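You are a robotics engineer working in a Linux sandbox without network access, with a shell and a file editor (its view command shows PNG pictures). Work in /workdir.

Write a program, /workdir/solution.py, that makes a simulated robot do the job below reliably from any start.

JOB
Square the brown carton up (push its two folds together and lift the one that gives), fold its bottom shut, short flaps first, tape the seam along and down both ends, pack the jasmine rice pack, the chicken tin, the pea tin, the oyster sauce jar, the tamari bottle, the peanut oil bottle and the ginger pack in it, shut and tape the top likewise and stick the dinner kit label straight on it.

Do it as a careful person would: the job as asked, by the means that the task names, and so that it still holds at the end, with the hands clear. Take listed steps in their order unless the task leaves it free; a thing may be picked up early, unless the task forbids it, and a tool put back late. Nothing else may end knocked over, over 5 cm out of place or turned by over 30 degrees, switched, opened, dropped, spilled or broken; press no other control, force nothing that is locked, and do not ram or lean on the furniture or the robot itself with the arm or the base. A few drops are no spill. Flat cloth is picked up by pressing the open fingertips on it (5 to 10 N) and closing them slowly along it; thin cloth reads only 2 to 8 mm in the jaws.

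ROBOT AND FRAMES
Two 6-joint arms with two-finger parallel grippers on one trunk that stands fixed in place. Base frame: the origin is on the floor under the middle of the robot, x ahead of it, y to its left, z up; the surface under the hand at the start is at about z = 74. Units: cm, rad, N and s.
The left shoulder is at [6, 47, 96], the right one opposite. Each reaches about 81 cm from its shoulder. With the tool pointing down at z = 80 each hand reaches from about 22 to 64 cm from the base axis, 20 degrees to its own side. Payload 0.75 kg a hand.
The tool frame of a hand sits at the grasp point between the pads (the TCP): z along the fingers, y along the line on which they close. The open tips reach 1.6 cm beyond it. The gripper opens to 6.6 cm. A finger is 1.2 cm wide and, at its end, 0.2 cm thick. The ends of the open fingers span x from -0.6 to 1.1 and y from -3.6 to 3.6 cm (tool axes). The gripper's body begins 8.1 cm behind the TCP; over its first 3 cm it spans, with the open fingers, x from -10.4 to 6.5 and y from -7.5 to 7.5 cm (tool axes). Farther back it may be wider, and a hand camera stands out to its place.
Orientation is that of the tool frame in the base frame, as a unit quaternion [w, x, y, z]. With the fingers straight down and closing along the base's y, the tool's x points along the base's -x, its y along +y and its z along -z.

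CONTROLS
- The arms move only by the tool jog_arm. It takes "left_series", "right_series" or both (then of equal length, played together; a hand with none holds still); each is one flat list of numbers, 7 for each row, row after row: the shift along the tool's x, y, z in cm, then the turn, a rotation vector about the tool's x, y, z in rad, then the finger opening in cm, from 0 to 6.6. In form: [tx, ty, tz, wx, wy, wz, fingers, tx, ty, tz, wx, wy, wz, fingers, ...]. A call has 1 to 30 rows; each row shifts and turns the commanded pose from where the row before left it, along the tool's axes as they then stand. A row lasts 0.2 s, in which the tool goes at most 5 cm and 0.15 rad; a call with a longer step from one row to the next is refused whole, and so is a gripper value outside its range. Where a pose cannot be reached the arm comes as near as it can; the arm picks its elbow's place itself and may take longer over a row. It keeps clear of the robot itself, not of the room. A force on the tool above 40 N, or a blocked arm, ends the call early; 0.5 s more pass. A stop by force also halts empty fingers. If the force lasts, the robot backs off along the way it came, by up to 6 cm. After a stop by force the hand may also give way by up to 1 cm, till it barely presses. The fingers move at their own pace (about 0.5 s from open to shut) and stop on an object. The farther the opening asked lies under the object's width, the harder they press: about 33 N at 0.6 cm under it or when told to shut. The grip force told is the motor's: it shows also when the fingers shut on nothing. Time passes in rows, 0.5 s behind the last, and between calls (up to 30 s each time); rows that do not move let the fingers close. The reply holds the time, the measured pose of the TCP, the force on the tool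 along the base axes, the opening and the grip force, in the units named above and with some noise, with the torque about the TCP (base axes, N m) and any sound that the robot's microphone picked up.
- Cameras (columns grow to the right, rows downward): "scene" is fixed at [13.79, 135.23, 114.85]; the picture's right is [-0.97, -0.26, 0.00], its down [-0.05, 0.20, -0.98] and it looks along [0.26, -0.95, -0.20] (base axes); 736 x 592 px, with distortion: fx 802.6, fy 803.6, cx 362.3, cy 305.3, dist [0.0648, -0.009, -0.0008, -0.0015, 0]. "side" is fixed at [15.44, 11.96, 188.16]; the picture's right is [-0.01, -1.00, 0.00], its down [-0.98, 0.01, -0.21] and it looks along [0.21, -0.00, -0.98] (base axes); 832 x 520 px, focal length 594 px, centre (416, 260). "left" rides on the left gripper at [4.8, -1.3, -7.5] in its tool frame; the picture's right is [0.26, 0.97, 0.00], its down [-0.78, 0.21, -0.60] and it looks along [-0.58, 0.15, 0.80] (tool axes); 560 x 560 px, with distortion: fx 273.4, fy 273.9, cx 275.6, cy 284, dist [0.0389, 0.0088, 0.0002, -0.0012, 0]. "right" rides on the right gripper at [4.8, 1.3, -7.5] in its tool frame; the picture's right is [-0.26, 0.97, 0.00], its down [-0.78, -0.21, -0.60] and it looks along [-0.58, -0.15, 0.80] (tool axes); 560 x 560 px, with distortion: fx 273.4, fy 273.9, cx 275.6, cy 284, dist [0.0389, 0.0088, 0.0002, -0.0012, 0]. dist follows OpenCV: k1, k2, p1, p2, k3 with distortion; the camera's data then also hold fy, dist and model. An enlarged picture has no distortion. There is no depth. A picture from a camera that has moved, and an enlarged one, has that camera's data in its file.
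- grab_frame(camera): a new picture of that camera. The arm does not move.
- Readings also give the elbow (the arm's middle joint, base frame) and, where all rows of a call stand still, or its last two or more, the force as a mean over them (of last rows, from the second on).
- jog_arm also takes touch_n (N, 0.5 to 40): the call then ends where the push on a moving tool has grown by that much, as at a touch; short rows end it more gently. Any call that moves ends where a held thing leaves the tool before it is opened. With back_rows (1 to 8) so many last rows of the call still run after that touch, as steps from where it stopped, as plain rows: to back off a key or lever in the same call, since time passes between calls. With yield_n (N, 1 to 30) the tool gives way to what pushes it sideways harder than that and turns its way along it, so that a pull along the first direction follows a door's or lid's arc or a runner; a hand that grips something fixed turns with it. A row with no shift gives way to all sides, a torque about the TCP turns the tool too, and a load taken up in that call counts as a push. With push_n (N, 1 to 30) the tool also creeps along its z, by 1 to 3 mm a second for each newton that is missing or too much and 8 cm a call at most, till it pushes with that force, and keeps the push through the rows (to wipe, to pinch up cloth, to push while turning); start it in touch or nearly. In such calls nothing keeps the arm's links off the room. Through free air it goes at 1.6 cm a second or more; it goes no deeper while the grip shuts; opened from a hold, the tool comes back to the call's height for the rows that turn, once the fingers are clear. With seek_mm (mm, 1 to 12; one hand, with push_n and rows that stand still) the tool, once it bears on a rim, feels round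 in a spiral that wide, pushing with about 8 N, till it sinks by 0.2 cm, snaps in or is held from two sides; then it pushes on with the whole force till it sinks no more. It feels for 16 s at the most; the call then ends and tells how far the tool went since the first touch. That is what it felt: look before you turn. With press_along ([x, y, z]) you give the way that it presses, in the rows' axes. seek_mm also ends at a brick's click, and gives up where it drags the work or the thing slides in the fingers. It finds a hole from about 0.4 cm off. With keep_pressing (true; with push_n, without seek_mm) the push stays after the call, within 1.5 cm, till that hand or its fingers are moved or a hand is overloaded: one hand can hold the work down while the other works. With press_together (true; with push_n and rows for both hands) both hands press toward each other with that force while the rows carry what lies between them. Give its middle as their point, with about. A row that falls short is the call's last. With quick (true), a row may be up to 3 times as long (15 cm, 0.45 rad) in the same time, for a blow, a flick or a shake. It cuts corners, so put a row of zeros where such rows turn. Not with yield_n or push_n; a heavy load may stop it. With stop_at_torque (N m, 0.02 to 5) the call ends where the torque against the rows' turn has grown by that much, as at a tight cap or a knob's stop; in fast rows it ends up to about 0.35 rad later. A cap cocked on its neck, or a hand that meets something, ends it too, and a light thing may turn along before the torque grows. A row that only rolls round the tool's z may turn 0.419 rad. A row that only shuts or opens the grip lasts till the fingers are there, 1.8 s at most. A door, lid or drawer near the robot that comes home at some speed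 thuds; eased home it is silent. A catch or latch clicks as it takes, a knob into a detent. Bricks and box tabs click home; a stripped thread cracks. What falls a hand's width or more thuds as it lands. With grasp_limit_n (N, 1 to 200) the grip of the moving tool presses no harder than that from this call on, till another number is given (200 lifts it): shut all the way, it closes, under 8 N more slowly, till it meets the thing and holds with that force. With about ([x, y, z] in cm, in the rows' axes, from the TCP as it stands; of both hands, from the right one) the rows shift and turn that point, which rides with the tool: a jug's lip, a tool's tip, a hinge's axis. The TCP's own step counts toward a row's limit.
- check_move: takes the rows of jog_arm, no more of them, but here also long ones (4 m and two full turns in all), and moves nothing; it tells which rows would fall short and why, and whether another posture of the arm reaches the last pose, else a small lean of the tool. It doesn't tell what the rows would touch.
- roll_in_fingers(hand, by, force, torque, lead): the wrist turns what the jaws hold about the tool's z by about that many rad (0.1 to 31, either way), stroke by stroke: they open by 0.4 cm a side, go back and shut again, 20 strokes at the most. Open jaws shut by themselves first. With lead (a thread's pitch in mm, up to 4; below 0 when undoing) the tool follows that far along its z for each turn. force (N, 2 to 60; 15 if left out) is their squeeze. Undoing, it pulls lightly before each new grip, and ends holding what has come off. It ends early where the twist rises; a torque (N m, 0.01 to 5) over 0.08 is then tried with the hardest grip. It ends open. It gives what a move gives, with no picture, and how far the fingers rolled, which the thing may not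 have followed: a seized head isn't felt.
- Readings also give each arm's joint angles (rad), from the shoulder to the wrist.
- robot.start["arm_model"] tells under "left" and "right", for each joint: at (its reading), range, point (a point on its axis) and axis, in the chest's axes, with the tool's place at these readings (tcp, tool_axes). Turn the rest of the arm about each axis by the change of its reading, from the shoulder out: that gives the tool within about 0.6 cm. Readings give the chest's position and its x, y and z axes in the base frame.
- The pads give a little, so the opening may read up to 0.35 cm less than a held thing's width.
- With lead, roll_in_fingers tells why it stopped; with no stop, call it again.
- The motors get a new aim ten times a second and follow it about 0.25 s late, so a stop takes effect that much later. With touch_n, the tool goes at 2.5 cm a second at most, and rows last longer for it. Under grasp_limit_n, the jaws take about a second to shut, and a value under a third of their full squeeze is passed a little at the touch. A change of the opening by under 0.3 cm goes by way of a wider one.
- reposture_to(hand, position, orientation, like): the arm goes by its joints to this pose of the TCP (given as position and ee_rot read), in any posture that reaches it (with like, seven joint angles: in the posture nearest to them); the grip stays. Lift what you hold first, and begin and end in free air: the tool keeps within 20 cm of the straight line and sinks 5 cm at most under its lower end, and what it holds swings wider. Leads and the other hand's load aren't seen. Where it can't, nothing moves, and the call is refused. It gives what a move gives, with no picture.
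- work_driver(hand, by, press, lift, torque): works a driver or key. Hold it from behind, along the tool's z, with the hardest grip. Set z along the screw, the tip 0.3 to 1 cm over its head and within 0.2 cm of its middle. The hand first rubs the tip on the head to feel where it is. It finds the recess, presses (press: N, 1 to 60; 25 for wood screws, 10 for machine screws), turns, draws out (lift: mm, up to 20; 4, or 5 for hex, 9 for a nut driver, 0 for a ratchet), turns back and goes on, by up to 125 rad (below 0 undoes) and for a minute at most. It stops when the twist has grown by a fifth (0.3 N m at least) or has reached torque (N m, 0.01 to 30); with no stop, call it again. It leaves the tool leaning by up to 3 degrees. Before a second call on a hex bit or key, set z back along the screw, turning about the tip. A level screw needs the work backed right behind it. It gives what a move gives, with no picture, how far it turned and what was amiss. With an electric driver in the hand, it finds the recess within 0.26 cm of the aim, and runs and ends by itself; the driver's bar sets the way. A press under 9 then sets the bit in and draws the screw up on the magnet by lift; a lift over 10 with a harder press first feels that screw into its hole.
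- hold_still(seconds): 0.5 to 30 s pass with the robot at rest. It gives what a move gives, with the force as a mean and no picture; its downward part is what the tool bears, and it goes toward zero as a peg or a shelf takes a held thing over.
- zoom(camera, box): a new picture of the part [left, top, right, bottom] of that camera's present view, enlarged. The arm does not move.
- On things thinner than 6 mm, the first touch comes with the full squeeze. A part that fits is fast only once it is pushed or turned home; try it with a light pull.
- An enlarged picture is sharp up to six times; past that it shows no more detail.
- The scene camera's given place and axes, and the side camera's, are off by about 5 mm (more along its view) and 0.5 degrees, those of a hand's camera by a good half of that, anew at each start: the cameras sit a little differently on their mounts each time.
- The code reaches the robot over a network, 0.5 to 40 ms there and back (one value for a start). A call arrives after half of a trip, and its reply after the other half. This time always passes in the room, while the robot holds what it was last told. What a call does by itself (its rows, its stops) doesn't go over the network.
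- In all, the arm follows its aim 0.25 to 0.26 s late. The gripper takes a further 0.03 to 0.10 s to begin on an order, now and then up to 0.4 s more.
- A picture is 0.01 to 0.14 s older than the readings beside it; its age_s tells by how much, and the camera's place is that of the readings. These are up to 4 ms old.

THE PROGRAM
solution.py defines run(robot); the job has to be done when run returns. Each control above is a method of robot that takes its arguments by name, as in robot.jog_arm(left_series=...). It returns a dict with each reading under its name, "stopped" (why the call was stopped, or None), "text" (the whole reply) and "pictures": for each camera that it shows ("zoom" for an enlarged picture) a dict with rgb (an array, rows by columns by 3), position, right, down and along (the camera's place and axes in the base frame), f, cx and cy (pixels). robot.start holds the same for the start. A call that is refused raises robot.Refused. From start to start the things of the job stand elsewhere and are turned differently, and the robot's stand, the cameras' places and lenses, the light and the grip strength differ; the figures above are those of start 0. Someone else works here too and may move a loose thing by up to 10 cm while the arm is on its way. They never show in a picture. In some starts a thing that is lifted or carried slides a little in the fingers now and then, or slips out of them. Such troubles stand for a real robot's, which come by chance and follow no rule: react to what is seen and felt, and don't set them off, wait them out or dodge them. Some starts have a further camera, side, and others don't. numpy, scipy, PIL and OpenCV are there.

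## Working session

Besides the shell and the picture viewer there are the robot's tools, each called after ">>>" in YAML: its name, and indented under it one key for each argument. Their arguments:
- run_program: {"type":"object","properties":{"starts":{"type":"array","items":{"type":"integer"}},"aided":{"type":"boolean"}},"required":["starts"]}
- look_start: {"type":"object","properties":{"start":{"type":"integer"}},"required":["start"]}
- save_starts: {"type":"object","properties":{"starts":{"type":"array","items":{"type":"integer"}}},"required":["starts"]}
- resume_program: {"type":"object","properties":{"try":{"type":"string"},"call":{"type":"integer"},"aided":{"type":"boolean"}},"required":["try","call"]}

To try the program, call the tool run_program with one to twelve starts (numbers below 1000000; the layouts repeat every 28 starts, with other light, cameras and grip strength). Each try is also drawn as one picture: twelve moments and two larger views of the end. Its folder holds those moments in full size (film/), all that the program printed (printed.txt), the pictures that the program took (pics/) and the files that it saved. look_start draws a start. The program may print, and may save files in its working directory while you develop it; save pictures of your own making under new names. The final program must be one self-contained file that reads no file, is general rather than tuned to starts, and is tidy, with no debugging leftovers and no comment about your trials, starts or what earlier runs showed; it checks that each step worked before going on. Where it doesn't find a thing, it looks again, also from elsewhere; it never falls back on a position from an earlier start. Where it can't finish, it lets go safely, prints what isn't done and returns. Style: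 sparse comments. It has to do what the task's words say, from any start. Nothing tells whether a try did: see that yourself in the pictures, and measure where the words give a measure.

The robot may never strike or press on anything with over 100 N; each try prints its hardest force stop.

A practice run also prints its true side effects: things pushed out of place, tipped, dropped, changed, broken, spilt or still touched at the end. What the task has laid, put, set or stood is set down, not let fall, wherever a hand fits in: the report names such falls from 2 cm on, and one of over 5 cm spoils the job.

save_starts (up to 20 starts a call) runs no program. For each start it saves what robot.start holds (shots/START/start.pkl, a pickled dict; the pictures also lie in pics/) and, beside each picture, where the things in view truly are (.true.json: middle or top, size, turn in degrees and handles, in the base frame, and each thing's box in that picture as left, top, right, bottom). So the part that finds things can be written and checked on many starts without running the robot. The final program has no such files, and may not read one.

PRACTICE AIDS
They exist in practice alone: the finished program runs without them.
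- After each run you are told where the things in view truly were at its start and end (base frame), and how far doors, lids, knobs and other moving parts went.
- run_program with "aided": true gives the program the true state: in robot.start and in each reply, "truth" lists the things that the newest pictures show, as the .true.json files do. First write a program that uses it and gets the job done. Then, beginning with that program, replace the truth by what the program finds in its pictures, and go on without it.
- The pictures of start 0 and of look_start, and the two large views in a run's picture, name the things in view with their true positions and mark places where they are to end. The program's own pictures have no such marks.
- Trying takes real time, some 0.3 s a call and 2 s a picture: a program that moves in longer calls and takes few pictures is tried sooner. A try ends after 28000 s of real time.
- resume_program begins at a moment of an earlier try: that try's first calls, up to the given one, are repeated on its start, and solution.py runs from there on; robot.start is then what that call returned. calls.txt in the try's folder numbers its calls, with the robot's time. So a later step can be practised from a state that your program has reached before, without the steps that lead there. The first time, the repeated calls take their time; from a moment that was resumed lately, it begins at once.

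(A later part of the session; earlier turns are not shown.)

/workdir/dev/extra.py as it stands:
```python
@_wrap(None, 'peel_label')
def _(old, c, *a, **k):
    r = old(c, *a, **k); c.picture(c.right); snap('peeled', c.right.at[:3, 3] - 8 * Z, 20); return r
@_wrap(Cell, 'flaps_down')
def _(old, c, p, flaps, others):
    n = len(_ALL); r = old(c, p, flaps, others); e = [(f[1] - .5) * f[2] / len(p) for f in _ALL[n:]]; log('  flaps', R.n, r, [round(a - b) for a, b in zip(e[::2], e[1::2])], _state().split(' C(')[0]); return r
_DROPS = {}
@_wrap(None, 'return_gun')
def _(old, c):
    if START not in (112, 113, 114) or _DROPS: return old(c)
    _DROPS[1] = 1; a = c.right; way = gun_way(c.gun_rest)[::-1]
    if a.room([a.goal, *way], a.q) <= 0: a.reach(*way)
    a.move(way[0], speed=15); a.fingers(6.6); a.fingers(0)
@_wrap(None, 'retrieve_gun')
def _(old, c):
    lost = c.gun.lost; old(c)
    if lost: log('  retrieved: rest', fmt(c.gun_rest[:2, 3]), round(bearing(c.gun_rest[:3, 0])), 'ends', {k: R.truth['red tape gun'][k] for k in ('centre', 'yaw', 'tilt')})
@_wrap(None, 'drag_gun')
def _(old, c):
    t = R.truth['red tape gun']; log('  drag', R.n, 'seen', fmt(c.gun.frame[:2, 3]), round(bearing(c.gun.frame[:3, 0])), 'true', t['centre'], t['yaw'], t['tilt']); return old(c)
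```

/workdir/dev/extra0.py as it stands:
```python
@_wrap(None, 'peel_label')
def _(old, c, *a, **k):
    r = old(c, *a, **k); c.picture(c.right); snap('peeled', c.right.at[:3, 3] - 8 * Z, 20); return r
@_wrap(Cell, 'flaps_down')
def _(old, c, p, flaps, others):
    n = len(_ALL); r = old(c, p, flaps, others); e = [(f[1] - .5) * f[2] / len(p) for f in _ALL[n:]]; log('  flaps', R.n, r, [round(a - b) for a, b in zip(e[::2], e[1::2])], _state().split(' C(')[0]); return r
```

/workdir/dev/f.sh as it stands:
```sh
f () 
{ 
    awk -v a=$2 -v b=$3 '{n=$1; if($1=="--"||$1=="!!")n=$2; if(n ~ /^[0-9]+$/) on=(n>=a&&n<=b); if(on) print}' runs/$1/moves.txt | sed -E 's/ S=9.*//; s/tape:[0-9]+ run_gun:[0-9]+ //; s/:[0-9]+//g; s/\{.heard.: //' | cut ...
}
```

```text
truly, parts that move: brown carton left bottom flap turns from 90 (shut) to 0 (open) degrees: 0 at the start, -4.2 to 146.7 on the way, 89.7 at the end; brown carton front bottom flap turns from 90 (shut) to 0 (open) degrees: 0 at the start, -4.4 to 90.4 on the way, 90.1 at the end; brown carton back bottom flap turns from 90 (shut) to 0 (open) degrees: 0 at the start, -7.5 to 90.4 on the way, 90 at the end; brown carton left wall turns from 90 (shut) to 0 (open) degrees: 2 at the start, 2 to 135 on the way, 91.6 at the end; brown carton right bottom flap turns from 90 (shut) to 0 (open) degrees: -0 at the start, -1.2 to 152.6 on the way, 89.9 at the end; brown carton back wall turns from 90 (shut) to 0 (open) degrees: 178 at the start, 84.9 to 178 on the way, 88.4 at the end; brown carton back top flap turns from 90 (shut) to 0 (open) degrees: 0 at the start, -112.1 to 90.3 on the way, 90.3 at the end; brown carton left top flap turns from 90 (shut) to 0 (open) degrees: 0 at the start, -102.5 to 98.4 on the way, 90 at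 the end
The tape gun is not back in its place: the tape gun is not to be seen.
the right hand cannot work at [ 63. -51. 113.]

start 115: the program ran to its end; ended at 1220 s after 753 calls; force stops 0; side effects: none; picture: runs/086_start115/film.png
truly, at the start (base frame, cm): brown carton middle [45.2, -3.2, 74.2], turned -85.0 degrees; jasmine rice pack middle [32.3, 29.1, 78.4], turned 124.0 degrees; brown carton inside top [40.3, -3.6, 82.3], turned -85.0 degrees; chicken tin middle [34.4, 16.8, 77.0], turned 97.0 degrees; pea tin middle [44.2, 26.3, 77.7], turned 137.0 degrees; oyster sauce jar middle [61.2, 18.0, 77.3], turned 109.0 degrees; tamari bottle middle [55.9, 35.0, 78.5], turned 18.0 degrees; peanut oil bottle middle [43.9, 35.5, 78.0], turned 144.0 degrees; ginger pack middle [53.5, 25.4, 77.0], turned -131.0 degrees; dinner kit label middle [70.6, -29.9, 81.5], turned -113.0 degrees; brown carton left bottom flap middle [35.8, -0.9, 74.8], turned to 0.0 degrees (shut 90.0, open 0.0); brown carton front bottom flap middle [35.6, -4.0, 74.2], turned to 0.0 degrees (shut 90.0, open 0.0); brown carton left wall middle [45.0, -0.2, 74.8], turned to 2.0 degrees (shut 90.0, open 0.0); brown carton back bottom flap middle [37.0, -19.9, 75.1], turned to 0.0 degrees (shut 90.0, open 0.0); brown carton right bottom flap middle [37.6, -22.9, 74.5], turned to -0.0 degrees (shut 90.0, open 0.0); brown carton back wall middle [46.6, -19.1, 75.1], turned to 178.0 degrees (shut 90.0, open 0.0)
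truly, at the end (base frame, cm): brown carton middle [41.5, 5.8, 79.7], turned -33.0 degrees; jasmine rice pack middle [29.5, 1.3, 79.1], turned 147.0 degrees; brown carton inside top [37.0, -1.1, 74.8], turned -33.0 degrees; chicken tin middle [43.9, -1.5, 77.7], turned -151.0 degrees; pea tin middle [40.6, -7.3, 78.4], turned -106.0 degrees; oyster sauce jar middle [37.2, -2.1, 77.8], turned -6.0 degrees; peanut oil bottle middle [33.2, -4.5, 78.3], turned 37.0 degrees; ginger pack middle [38.2, 3.4, 77.3], turned 57.0 degrees; dinner kit label middle [34.3, -3.5, 85.5], turned -123.0 degrees; red tape gun middle [46.8, -38.3, 76.9], turned 25.0 degrees; knob bezel middle [41.7, 58.7, 74.4], turned -90.0 degrees; stove knob middle [49.7, 59.2, 75.4], turned -60.0 degrees; knob bezel middle [41.7, 66.7, 74.4], turned -90.0 degrees; igniter cap middle [57.2, 59.2, 75.5], turned -90.0 degrees; stove knob middle [49.7, 66.7, 75.4], turned -120.0 degrees; brown carton back top flap middle [34.4, -4.2, 85.3], turned to 90.1 degrees (shut 90.0, open 0.0)
truly, parts that move: brown carton left bottom flap turns from 90 (shut) to 0 (open) degrees: 0 at the start, -2.8 to 147.6 on the way, 89.7 at the end; brown carton front bottom flap turns from 90 (shut) to 0 (open) degrees: 0 at the start, -4.2 to 90.3 on the way, 90 at the end; brown carton left wall turns from 90 (shut) to 0 (open) degrees: 2 at the start, 2 to 135 on the way, 91.7 at the end; brown carton back bottom flap turns from 90 (shut) to 0 (open) degrees: 0 at the start, -8.8 to 90.3 on the way, 90 at the end; brown carton right bottom flap turns from 90 (shut) to 0 (open) degrees: -0 at the start, -1.6 to 149.8 on the way, 89.7 at the end; brown carton back wall turns from 90 (shut) to 0 (open) degrees: 178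 at the start, 85.8 to 178 on the way, 88.3 at the end; brown carton right wall turns from 90 (shut) to 0 (open) degrees: 2 at the start, 2 to 135 on the way, 91.7 at the end; brown carton left top flap turns from 90 (shut) to 0 (open) degrees: 0 at the start, -102.6 to 97.4 on the way, 89.9 at the end
the chicken tin slipped out of the fingers
the pea tin slipped out of the fingers
the carton did not open

start 116: the program ran to its end; ended at 1038 s after 628 calls; force stops 0; side effects: none; picture: runs/086_start116/film.png
truly, at the start (base frame, cm): brown carton middle [44.7, 13.0, 74.2], turned -90.0 degrees; jasmine rice pack middle [61.6, 50.4, 78.4], turned -43.0 degrees; brown carton inside top [39.7, 13.0, 82.3], turned -90.0 degrees; chicken tin middle [53.0, 29.6, 77.0], turned -158.0 degrees; pea tin middle [35.5, 29.0, 77.7], turned -3.0 degrees; oyster sauce jar middle [32.7, 40.2, 77.3], turned 85.0 degrees; tamari bottle middle [63.8, 40.1, 78.5], turned 74.0 degrees; peanut oil bottle middle [62.8, 27.7, 78.0], turned 22.0 degrees; ginger pack middle [29.8, 46.9, 77.0], turned 35.0 degrees; dinner kit label middle [66.7, -26.0, 81.5], turned -90.0 degrees; brown carton back bottom flap middle [35.1, -3.0, 75.1], turned to 0.0 degrees (shut 90.0, open 0.0); brown carton right bottom flap middle [35.5, -6.0, 74.5], turned to -0.0 degrees (shut 90.0, open 0.0); brown carton front bottom flap middle [35.1, 13.0, 74.2], turned to 0.0 degrees (shut 90.0, open 0.0); brown carton back wall middle [44.7, -3.0, 75.1], turned to 178.0 degrees (shut 90.0, open 0.0); brown carton left bottom flap middle [35.5, 16.0, 74.8], turned to 0.0 degrees (shut 90.0, open 0.0); brown carton left wall middle [44.7, 16.0, 74.8], turned to 2.0 degrees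 (shut 90.0, open 0.0)
truly, at the end (base frame, cm): brown carton middle [41.1, 6.1, 79.7], turned -32.0 degrees; jasmine rice pack middle [28.7, 1.7, 79.1], turned -33.0 degrees; chicken tin middle [43.6, -1.0, 77.7], turned -122.0 degrees; pea tin middle [40.5, -7.2, 78.4], turned -4.0 degrees; oyster sauce jar middle [37.2, -1.7, 77.8], turned 123.0 degrees; tamari bottle middle [32.2, 6.3, 79.2], turned 57.0 degrees; peanut oil bottle middle [32.8, -4.3, 78.3], turned -79.0 degrees; ginger pack middle [38.0, 4.0, 77.3], turned -122.0 degrees; dinner kit label middle [34.1, -3.5, 85.5], turned -122.0 degrees; red tape gun middle [45.5, -28.8, 76.9], turned 10.0 degrees; knob bezel middle [41.7, 68.7, 74.4], turned -90.0 degrees; brown carton back top flap middle [34.2, -4.0, 85.3], turned to 90.2 degrees (shut 90.0, open 0.0); brown carton back wall middle [32.0, -7.5, 79.7], turned to 88.0 degrees (shut 90.0, open 0.0); brown carton right top flap middle [42.7, -4.3, 84.9], turned to 89.9 degrees (shut 90.0, open 0.0)
truly, parts that move: brown carton back bottom flap turns from 90 (shut) to 0 (open) degrees: 0 at the start, -8.1 to 90.4 on the way, 90 at the end; brown carton right bottom flap turns from 90 (shut) to 0 (open) degrees: -0 at the start, -1.6 to 152.9 on the way, 89.7 at the end; brown carton front bottom flap turns from 90 (shut) to 0 (open) degrees: 0 at the start, -2.2 to 90.4 on the way, 90 at the end; brown carton back wall turns from 90 (shut) to 0 (open) degrees: 178 at the start, 87 to 178 on the way, 88 at the end; brown carton left bottom flap turns from 90 (shut) to 0 (open) degrees: 0 at the start, -4.3 to 152 on the way, 89.7 at the end; brown carton left wall turns from 90 (shut) to 0 (open) degrees: 2 at the start, 2 to 135 on the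 way, 92 at the end; brown carton left top flap turns from 90 (shut) to 0 (open) degrees: 0 at the start, -102.5 to 99.2 on the way, 89.9 at the end; brown carton front top flap turns from 90 (shut) to 0 (open) degrees: 0 at the start, -113 to 90.3 on the way, 90.2 at the end
```

```bash
cd /workdir; grep -E "FAIL|RETRY|!!|  tape |DONE|  drag|retrieved" runs/086_*/log.txt | sed 's/runs.086_start//; s/.log.txt//' | cut -c1-170
```

```text
100:   !! 184 stopped in row 3 (right hand): the force on the tool passed its limit at 40 N (the readings are from after the stop); the commanded pose is now the measured
100:  tape 353 [1.0, 0.89, 1.0]
100:  tape 656 [1.0, 0.78, 1.0]
100:DONE
104:  tape 311 [1.0, 1.0, 0.67]
104:  tape 598 [1.0, 1.0, 1.0]
104:DONE
107:  tape 315 [1.0, 0.89, 1.0]
107:  tape 600 [1.0, 0.89, 1.0]
107:DONE
108:  tape 311 [1.0, 1.0, 1.0]
108:FAIL 9 turn the carton over Trouble('the carton does not look as it should') [('attempt', 2075), ('turn_over', 1623), ('measure', 1124), ('tries', 30)]
109:  tape 300 [1.0, 0.89, 1.0]
109:  tape 585 [1.0, 0.78, 1.0]
109:DONE
110:  tape 297 [1.0, 1.0, 0.33]
110:  tape 377 [1.0, 1.0, 1.0]
110:   !! 532 stopped in row 3 (left hand): the held thing left the tool; the commanded pose is now the measured one
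110:  RETRY 535 the peanut oil bottle slipped out of the fingers [('<lambda>', 2040), ('pack', 1313), ('pick', 1222)]
110:  tape 686 [1.0, 1.0, 1.0]
110:DONE
111:  tape 325 [1.0, 0.78, 1.0]
111:  tape 616 [1.0, 0.89, 1.0]
111:DONE
112:  RETRY 178 the carton did not open [('open_up', 1457)]
112:  retrieved: rest (44.4,-34.3) 16 ends {'centre': [68.1, -55.0, 76.7], 'yaw': -164.0, 'tilt': 176}
112:  tape 393 [1.0, 1.0, 1.0]
112:FAIL 19 tape the top Trouble('the right hand cannot work at [ 54. -41. 114.]') [('run_gun', 1906), ('take_gun', 1743), ('approach', 1704), ('reach', 624), ('require',
113:  drag 353 seen (75.5,-60.2) 153 true [74.4, -62.0, 78.9] 155.0 90
113:  drag 366 seen (78.9,-56.4) 137 true [77.1, -57.8, 78.9] 138.0 90
113:  retrieved: rest (46.0,-46.9) 1 ends {'centre': [77.1, -57.8, 78.9], 'yaw': 138.0, 'tilt': 90}
113:  tape 378 [1.0, 1.0, 1.0]
113:FAIL 19 tape the top Trouble('the tape gun does not lie flat') [('run_gun', 1906), ('take_gun', 1743), ('approach', 1704), ('gun_way', 1712), ('require', 25)]
114:  retrieved: rest (50.6,-48.7) 10 ends {'centre': [68.7, -79.7, 76.7], 'yaw': 160.0, 'tilt': 176}
114:  tape 353 [1.0, 1.0, 1.0]
114:FAIL 19 tape the top Trouble('the right hand cannot work at [ 63. -51. 113.]') [('run_gun', 1906), ('take_gun', 1743), ('approach', 1704), ('reach', 624), ('require',
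115:   !! 98 stopped in row 3 (left hand): the held thing left the tool; the commanded pose is now the measured one
115:  RETRY 101 the chicken tin slipped out of the fingers [('<lambda>', 2030), ('make_room', 1402), ('make_handy', 1291), ('set_aside', 1281), ('pick', 1222)]
115:   !! 133 stopped in row 7 (left hand): the held thing left the tool; the commanded pose is now the measured one
115:  RETRY 136 the pea tin slipped out of the fingers [('<lambda>', 2030), ('make_room', 1402), ('make_handy', 1291), ('set_aside', 1281), ('place', 1237)]
115:  RETRY 247 the carton did not open [('open_up', 1457)]
115:  tape 416 [1.0, 0.78, 1.0]
115:  tape 704 [1.0, 0.89, 1.0]
115:DONE
116:  tape 296 [1.0, 1.0, 1.0]
116:  tape 579 [1.0, 0.78, 1.0]
116:DONE
```

```bash
cd /workdir && cp -r src src_086; cp dev/extra0.py dev/extra.py; sed -n '/^def turn_over/,/^def [a-z_]*(/p' src/g_carton.py; grep -n "def choose_sites" -B42 -A22 src/g_carton.py | cut -d- -f2- | cut -c1-170; source dev/f.sh; f 086_start108 308 340; grep placed runs/086_start115/log.txt | tail -3
```

```text
def turn_over(cell):
    def way(s, grip, direction):
        begin = [shift(0, 0, z) @ clamp(start, s, grip, slope, gap) for z, slope, gap in ((6, 42, 4), (0, 42, 2), (0, 42, -1), (9, 35, -1))]
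        end = [shift(0, 0, z) @ clamp(cell.top_site @ turn(Y, 180), s, grip, -slope, gap)
               for z, slope, gap in ((11, 35, -1), (3, 41, -0.8), (0.3, 42, -0.4), (0.3, 42, 2.5), (8, 42, 5))]
        return begin + [clamp(spot(41, -1, 97, -5) @ turn(Y, direction * a), s, grip, 0, -1) for a in range(0, 181, 20)] + end

    def best(arm, direction):
        ways = [way(arm.sign, (camera, twist), direction) for twist in (0, -8, 8, -16, 16, 24) for camera in (1, -1)]
        return max(((min(0.15, arm.entry(w)[0]), w) for w in ways), key=lambda r: r[0])

    def follow(first, last, speed):
        cell.move({arm: plan[arm][1][first:last] for arm in cell.arms}, speed)

    start = cell.carton.frame
    plan = max(({arm: best(arm, direction) for arm in cell.arms} for direction in (1, -1)), key=lambda p: min(r[0] for r in p.values()))
    for arm in cell.arms:
        arm.grip = OPEN
        arm.reach(*plan[arm][1])
    for leg in ((1, 2, 18), (2, 3, 4), (3, 4, 8), (4, 15, 18)):
        follow(*leg)
    with contextlib.suppress(Trouble):
        follow(15, 17, 6)
    follow(17, 18, 5)
    follow(18, 19, 18)
    cell.carton.become(Carton(cell.top_site, 180 - cell.carton.corner, lower=90))
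    cell.right.park()
    cell.measure(cell.left)


def spread_flaps(cell):
    R = carton.frame[:3, :3]
    return tip(apply(carton.flap(k, angle), point), R @ along, R @ camera)


def on_bed(start, end, share, s, height=0):
    """A fingertip on the flat carton, a share of its way from one spot to another."""
    point = apply(blend(start, end, share), (np.clip(40 - (start + end)[0, 3] / 2, -4, 2), 14.5 * s - 7.5, 1 - 0.2 * s + height))
    outward = (point - SHOULDER[SIDES[s < 0]]) * (1, 1, 0)
    return tip(point, lean(np.clip(2 * norm(outward) - 102, 10, 40), outward), -outward)


def on_fold(bed, s, angle, press=0.0, lift=0.0):
    """An edge of the closed tips pressing into the left or right fold of a lying carton that is open by an angle."""
    late = np.interp(angle, (50, 90), (0, 1))
    bed = bed @ shift(0, -4 * late, 0)
    if s > 0:
        return bed @ tip((0, 11 - press, 0.22 + 0.3 * late + lift), lean(34 + 10 * late, -Y), -X) @ shift(0, 0.2, 0)
    point = (0, press - 11 - 16 * cos(angle), 0.43 + 16 * sin(angle) + lift)
    return bed @ tip(point, lean(23 + late * np.interp(bed[1, 3], (6, 17), (-15, 7)), Y), Y) @ shift(-0.55, 0, 0)


def opening_way(bed, s, ajar=0):
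    return [on_fold(bed, s, ajar, -1.2, 4)] + [on_fold(bed @ shift(0, 1.2, 0), s, angle) for angle in (ajar, 90)]


def pinch(carton, k, off=0.0):
    return carton.flap(k, carton.upper[k]) @ tip((off, -2 if k == FAR else -2.8, 6.05), lean(45, Y), Y if k == FAR else -Y)


def sheared(cell, corner):
    """The inverted carton on the spot where its corners are bent."""
    far = spot(48, np.clip(0.4 * cell.bed[1, 3] - 5, -7, 0.5) + (90 - corner) / 9, INVERTED + 0.5, 0)
    return Carton(far @ inv(Carton(np.eye(4), corner).wall(FAR)), corner)


def clamp(frame, s, grip, slope, gap):
    """Open tips against a long wall, toward the upper flaps' side by a slope."""
    camera, twist = grip
    point = shift(0, s * (8.35 + gap + 0.55 * abs(sin(slope))), -3)
    return frame @ point @ turn(Y, twist) @ tip(0, vec(0, -s * cos(slope), -sin(slope)), camera * Z)


51:def choose_sites(cell):
    def room(bed):
        return min(2, clearance(Carton.lying(*bed[:2, 3], 0).parts() + hand_parts(on_fold(bed, -1, 0, -2), 0), tools))

    tools = cell.gun.parts() + cell.feeder.parts()
    cell.bed = max((spot(46, y, TABLE, 0) for y in range(-8, 19)), key=room)
    x = np.clip(cell.front + 7, 37, 38)
    cell.bottom_site, cell.top_site = spot(x, -1, INVERTED, -36), spot(x, -1, UPRIGHT, -34)


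def workroom(cell):
    """What the carton and the left hand will sweep until the bottom is shut."""
    beds = [blend(cell.carton.bed, cell.bed, t) for t in np.linspace(0, 1, 5)]
    frames = [blend(sheared(cell, 90).frame, cell.bottom_site, t) for t in (0.5, 1)]
    parts = [Part(bed, (-15, -28.5, 0), (15, 12.5, 9)) for bed in beds] + [Part(T, (-13, -10, -14), (13, 10, 0)) for T in frames]
    parts += [part for corner in range(40, 141, 20) for part in sheared(cell, corner).parts()]
    hands = [on_bed(cell.carton.bed, cell.bed, share, 1) for share in np.linspace(0, 1, 5)]
    hands += [on_fold(cell.bed, 1, angle, press) for angle, press in ((0, -1.7), (90, -1.2))]
    return parts + [part for T in hands for part in hand_parts(T, 0)]


def packing_room(cell):
    hands = [clamp(cell.top_site @ turn(Y, 180), 1, (camera, 0), -42, gap) for camera in (-1, 1) for gap in (-1, 4)]
309 536.0 tape tape_shares look | l (26.8,16.3,103.2) e(0.3,0.4,-0.2) F[1, 0, 4] g6.59
  tape 311 [1.0, 1.0, 1.0]
# m8 call 312 t 538 real 1048 tape the bottom
# m9 call 313 t 540 real 1051 make room for packing
315 551.6 turn_over | l (46.4,12.4,91.7) e(0.3,0.5,0.2) F[-6, 2, 1] g6.59
317 564.5 turn_over | r (29.4,-11.1,91.2) e(-0.4,0.0,-0.2) F[0, 2, 1] g6.58 
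318 565.6 turn_over follow | l (45.0,10.6,85.2) e(0.2,0.3,-0.3) F[4, -2, 3] g6.59 | r (30.7,-9.3,85.4) e(-0.2,0.2,-0.1) F[-4, -5, 4] g6.58 
319 566.9 turn_over follow | l (43.9,9.1,84.7) e(0.8,1.2,-0.8) F[15, 3, 0] g6.59 | r (32.3,-7.1,85.3) e(-0.4,-0.2,-0.1) F[-12, -17, 9] g6.59
320 568.8 turn_over follow | l (43.9,9.0,93.9) e(0.8,1.1,-0.4) F[-1, 6, -5] g6.59 | r (32.4,-7.5,93.3) e(-0.3,-0.5,-1.0) F[0, -5, -4] g6.59 
322 578.3 turn_over follow | l (42.8,7.3,94.5) e(0.9,1.0,-0.5) F[-10, 13, -2] g6.59 | r (32.0,-8.7,94.2) e(-0.2,-0.3,-0.7) F[0, -6, -5] g6.59 
323 580.9 turn_over follow | l (42.3,7.1,84.1) e(0.1,0.4,-0.3) F[4, -2, 4] g6.59 | r (31.6,-9.1,84.2) e(-0.3,-0.2,-0.2) F[0, 1, 2] g6.59 
324 582.2 turn_over follow | l (44.0,9.7,84.1) e(0.2,0.6,-0.3) F[-12, 6, 2] g6.59 | r (30.2,-11.6,84.0) e(-0.1,-0.3,-0.4) F[4, 6, -6] g6.59 
325 583.6 turn_over follow | l (45.4,11.6,91.7) e(0.2,0.4,-0.4) F[3, -1, -3] g6.59 | r (29.1,-13.8,91.6) e(0.2,-0.5,-0.4) F[5, 6, -2] g6.59 
326 587.5 turn_over | r (33.9,-42.1,107.8) e(0.1,-0.1,0.2) F[2, 2, -5] g6.59 
328 595.5 turn_over measure look | l (30.1,6.5,104.3) e(0.1,0.1,-0.4) F[1, -1, 4] g6.59 
331 599.1 turn_over measure look | l (43.1,11.3,102.9) e(0.2,0.2,-0.1) F[-13, 6, -4] g6.59 
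334 603.8 turn_over measure look | l (38.5,34.7,102.6) e(0.2,0.1,-0.1) F[9, 1, -1] g6.59 
  measure 336 sup 0.22/395 at(37.0,-1.0) y-34 S88 [0, 0, 0, 0] err(2.8,-2.0,-5.5)-90 | 
FAIL 9 turn the carton over Trouble('the carton does not look as it should') [('attempt', 2075), ('turn_over', 1623), ('measure', 1124), ('tries', 30)
  placed 558 (33.0,6.6) tama(0.2,0.3)
  placed 580 (33.3,-3.9) pean(0.0,0.5)
  placed 603 (38.3,4.1) ging(-0.1,0.6)1
```

```bash
cd /workdir && wc -l src/*.py && grep -n "^def \|^class " src/g_carton.py src/i_run.py && sed -n '/^def turn_over/,/^def /p' src/g_carton.py
```

```text
  183 src/a_kin.py
  223 src/b_shapes.py
  295 src/c_motion.py
  253 src/d_vision.py
  200 src/e_cell.py
  149 src/f_groceries.py
  376 src/g_carton.py
  330 src/h_tape.py
   69 src/i_run.py
 2078 total
src/g_carton.py:7:def on_flap(carton, k, angle, point, along, camera):
src/g_carton.py:13:def on_bed(start, end, share, s, height=0):
src/g_carton.py:20:def on_fold(bed, s, angle, press=0.0, lift=0.0):
src/g_carton.py:30:def opening_way(bed, s, ajar=0):
src/g_carton.py:34:def pinch(carton, k, off=0.0):
src/g_carton.py:38:def sheared(cell, corner):
src/g_carton.py:44:def clamp(frame, s, grip, slope, gap):
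src/g_carton.py:51:def choose_sites(cell):
src/g_carton.py:61:def workroom(cell):
src/g_carton.py:72:def packing_room(cell):
src/g_carton.py:78:def make_room(cell, needed):
src/g_carton.py:94:def slide_to_bed(cell):
src/g_carton.py:110:def open_up(cell):
src/g_carton.py:145:def take_flap(cell, arm, way, *later):
src/g_carton.py:161:def stand_up(cell):
src/g_carton.py:178:def square(cell):
src/g_carton.py:205:def fold_short_flap(cell, arm):
src/g_carton.py:224:def straddle_seam(cell):
src/g_carton.py:232:def hold_seam(cell):
src/g_carton.py:247:def shut_bottom(cell):
src/g_carton.py:281:def turn_over(cell):
src/g_carton.py:311:def spread_flaps(cell):
src/g_carton.py:330:def shut_top(cell):
src/i_run.py:3:def steps(cell):
src/i_run.py:21:def let_go(cell):
src/i_run.py:37:def gather(cell):
src/i_run.py:46:def attempt(cell, step):
src/i_run.py:59:def run(robot):
def turn_over(cell):
    def way(s, grip, direction):
        begin = [shift(0, 0, z) @ clamp(start, s, grip, slope, gap) for z, slope, gap in ((6, 42, 4), (0, 42, 2), (0, 42, -1), (9, 35, -1))]
        end = [shift(0, 0, z) @ clamp(cell.top_site @ turn(Y, 180), s, grip, -slope, gap)
               for z, slope, gap in ((11, 35, -1), (3, 41, -0.8), (0.3, 42, -0.4), (0.3, 42, 2.5), (8, 42, 5))]
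        return begin + [clamp(spot(41, -1, 97, -5) @ turn(Y, direction * a), s, grip, 0, -1) for a in range(0, 181, 20)] + end

    def best(arm, direction):
        ways = [way(arm.sign, (camera, twist), direction) for twist in (0, -8, 8, -16, 16, 24) for camera in (1, -1)]
        return max(((min(0.15, arm.entry(w)[0]), w) for w in ways), key=lambda r: r[0])

    def follow(first, last, speed):
        cell.move({arm: plan[arm][1][first:last] for arm in cell.arms}, speed)

    start = cell.carton.frame
    plan = max(({arm: best(arm, direction) for arm in cell.arms} for direction in (1, -1)), key=lambda p: min(r[0] for r in p.values()))
    for arm in cell.arms:
        arm.grip = OPEN
        arm.reach(*plan[arm][1])
    for leg in ((1, 2, 18), (2, 3, 4), (3, 4, 8), (4, 15, 18)):
        follow(*leg)
    with contextlib.suppress(Trouble):
        follow(15, 17, 6)
    follow(17, 18, 5)
    follow(18, 19, 18)
    cell.carton.become(Carton(cell.top_site, 180 - cell.carton.corner, lower=90))
    cell.right.park()
    cell.measure(cell.left)


def spread_flaps(cell):
```

```bash
cd /workdir && cat src/i_run.py && cat dry.sh && cat build.py
```

```text
# ---- The job ----

def steps(cell):
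    yield 'find everything', survey
    yield 'make room', lambda cell: make_room(cell, workroom(cell))
    yield 'open the carton', open_up
    yield 'stand it up', stand_up
    yield 'square it', square
    yield 'fold the bottom', shut_bottom
    yield 'tape the bottom', tape
    yield 'make room for packing', lambda cell: make_room(cell, packing_room(cell))
    yield 'turn the carton over', turn_over
    yield 'spread the top flaps', spread_flaps
    for thing in cell.groceries:
        yield f'pack the {thing.name}', lambda cell, thing=thing: pack(cell, thing)
    yield 'fold the top', shut_top
    yield 'tape the top', tape
    yield 'stick the label on', label


def let_go(cell):
    """Puts back what the hands hold and takes them clear."""
    for arm in cell.arms[::-1]:
        if arm.held is cell.gun:
            arm.slide(0, 0, 8, speed=8)
            return_gun(cell)
        elif arm.held in cell.groceries:
            arm.move(arm.within_reach(shift(0, 0, max(0, 97 - arm.goal[2, 3])) @ arm.goal), speed=10)
            place(arm, arm.source, 5)
        elif clearance(arm.parts(arm.q), cell.loose()) < 2:
            arm.carry()
            arm.fingers(arm.gap + 1)
            arm.move(arm.within_reach(shift(0, 0, 4) @ arm.goal @ shift(0, 0, -5)), speed=8)
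        arm.park()


def gather(cell):
    """Finds what has slipped out of the fingers and stands up what has fallen over."""
    for thing in cell.things:
        if thing.lost:
            cell.find(thing, cell.arms)
    for thing in cell.groceries:
        stand_again(cell, thing)


def attempt(cell, step):
    for remaining in range(7, -1, -1):
        try:
            gather(cell)
            return step(cell)
        except (Trouble, cell.robot.Refused) as trouble:
            print(trouble)
            require('crash' not in cell.heard, 'something fell and broke')
            if not remaining or step in (stand_up, square, shut_bottom, tape, turn_over, spread_flaps, shut_top, label):
                raise
            let_go(cell)


def run(robot):
    cell = Cell(robot)
    pending = list(steps(cell))
    try:
        while pending:
            attempt(cell, pending[0][1])
            pending.pop(0)
    except Exception as trouble:
        print(f'Stopped because {trouble}. Not done:', ', '.join(name for name, _ in pending))
        with contextlib.suppress(Trouble, robot.Refused):
            let_go(cell)
#!/bin/bash
# dry.sh starts... : compact dry run on two cores
cd /workdir/dev; python3 -c "import vt"; A=("$@"); n=$((${#A[@]}/2))
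python3 dry2.py ${A[@]:0:$n} > /tmp/d0.txt 2>&1 & sleep 2; python3 dry2.py ${A[@]:$n} > /tmp/d1.txt 2>&1; wait
grep -hv "^    " /tmp/d0.txt /tmp/d1.txt | sed -E 's/^([0-9]+):( [0-9]+)+ /\1:/; s/\| [0-9]+s .*/ok/' | cut -c1-200 | tr '\n' ' '
"""python3 build.py [final | STOP [try/mark ...]]"""
import glob,sys
def source(): return '\n\n'.join(open(f).read().rstrip('\n')+'\n' for f in sorted(glob.glob('/workdir/src/?_*.py')))
if __name__=='__main__':
    s=source(); open('/workdir/dev/prog.py','w').write(s); a=sys.argv[1:] or ['99']
    if a[0]!='final':
        first=s[:s.index('# ---- Looking')].count('\n'); R={int(m.split('start')[1].split('/')[0]):m for m in a[1:]}
        s+=f'\n_FIRST, _LAST, STOP, RESUME = {first}, {s.count(chr(10))+1}, {a[0]}, {R}\n'+open('/workdir/dev/hook.py').read()+open('/workdir/dev/extra.py').read()
    compile(s,'s','exec'); open('/workdir/solution.py','w').write(s)
```

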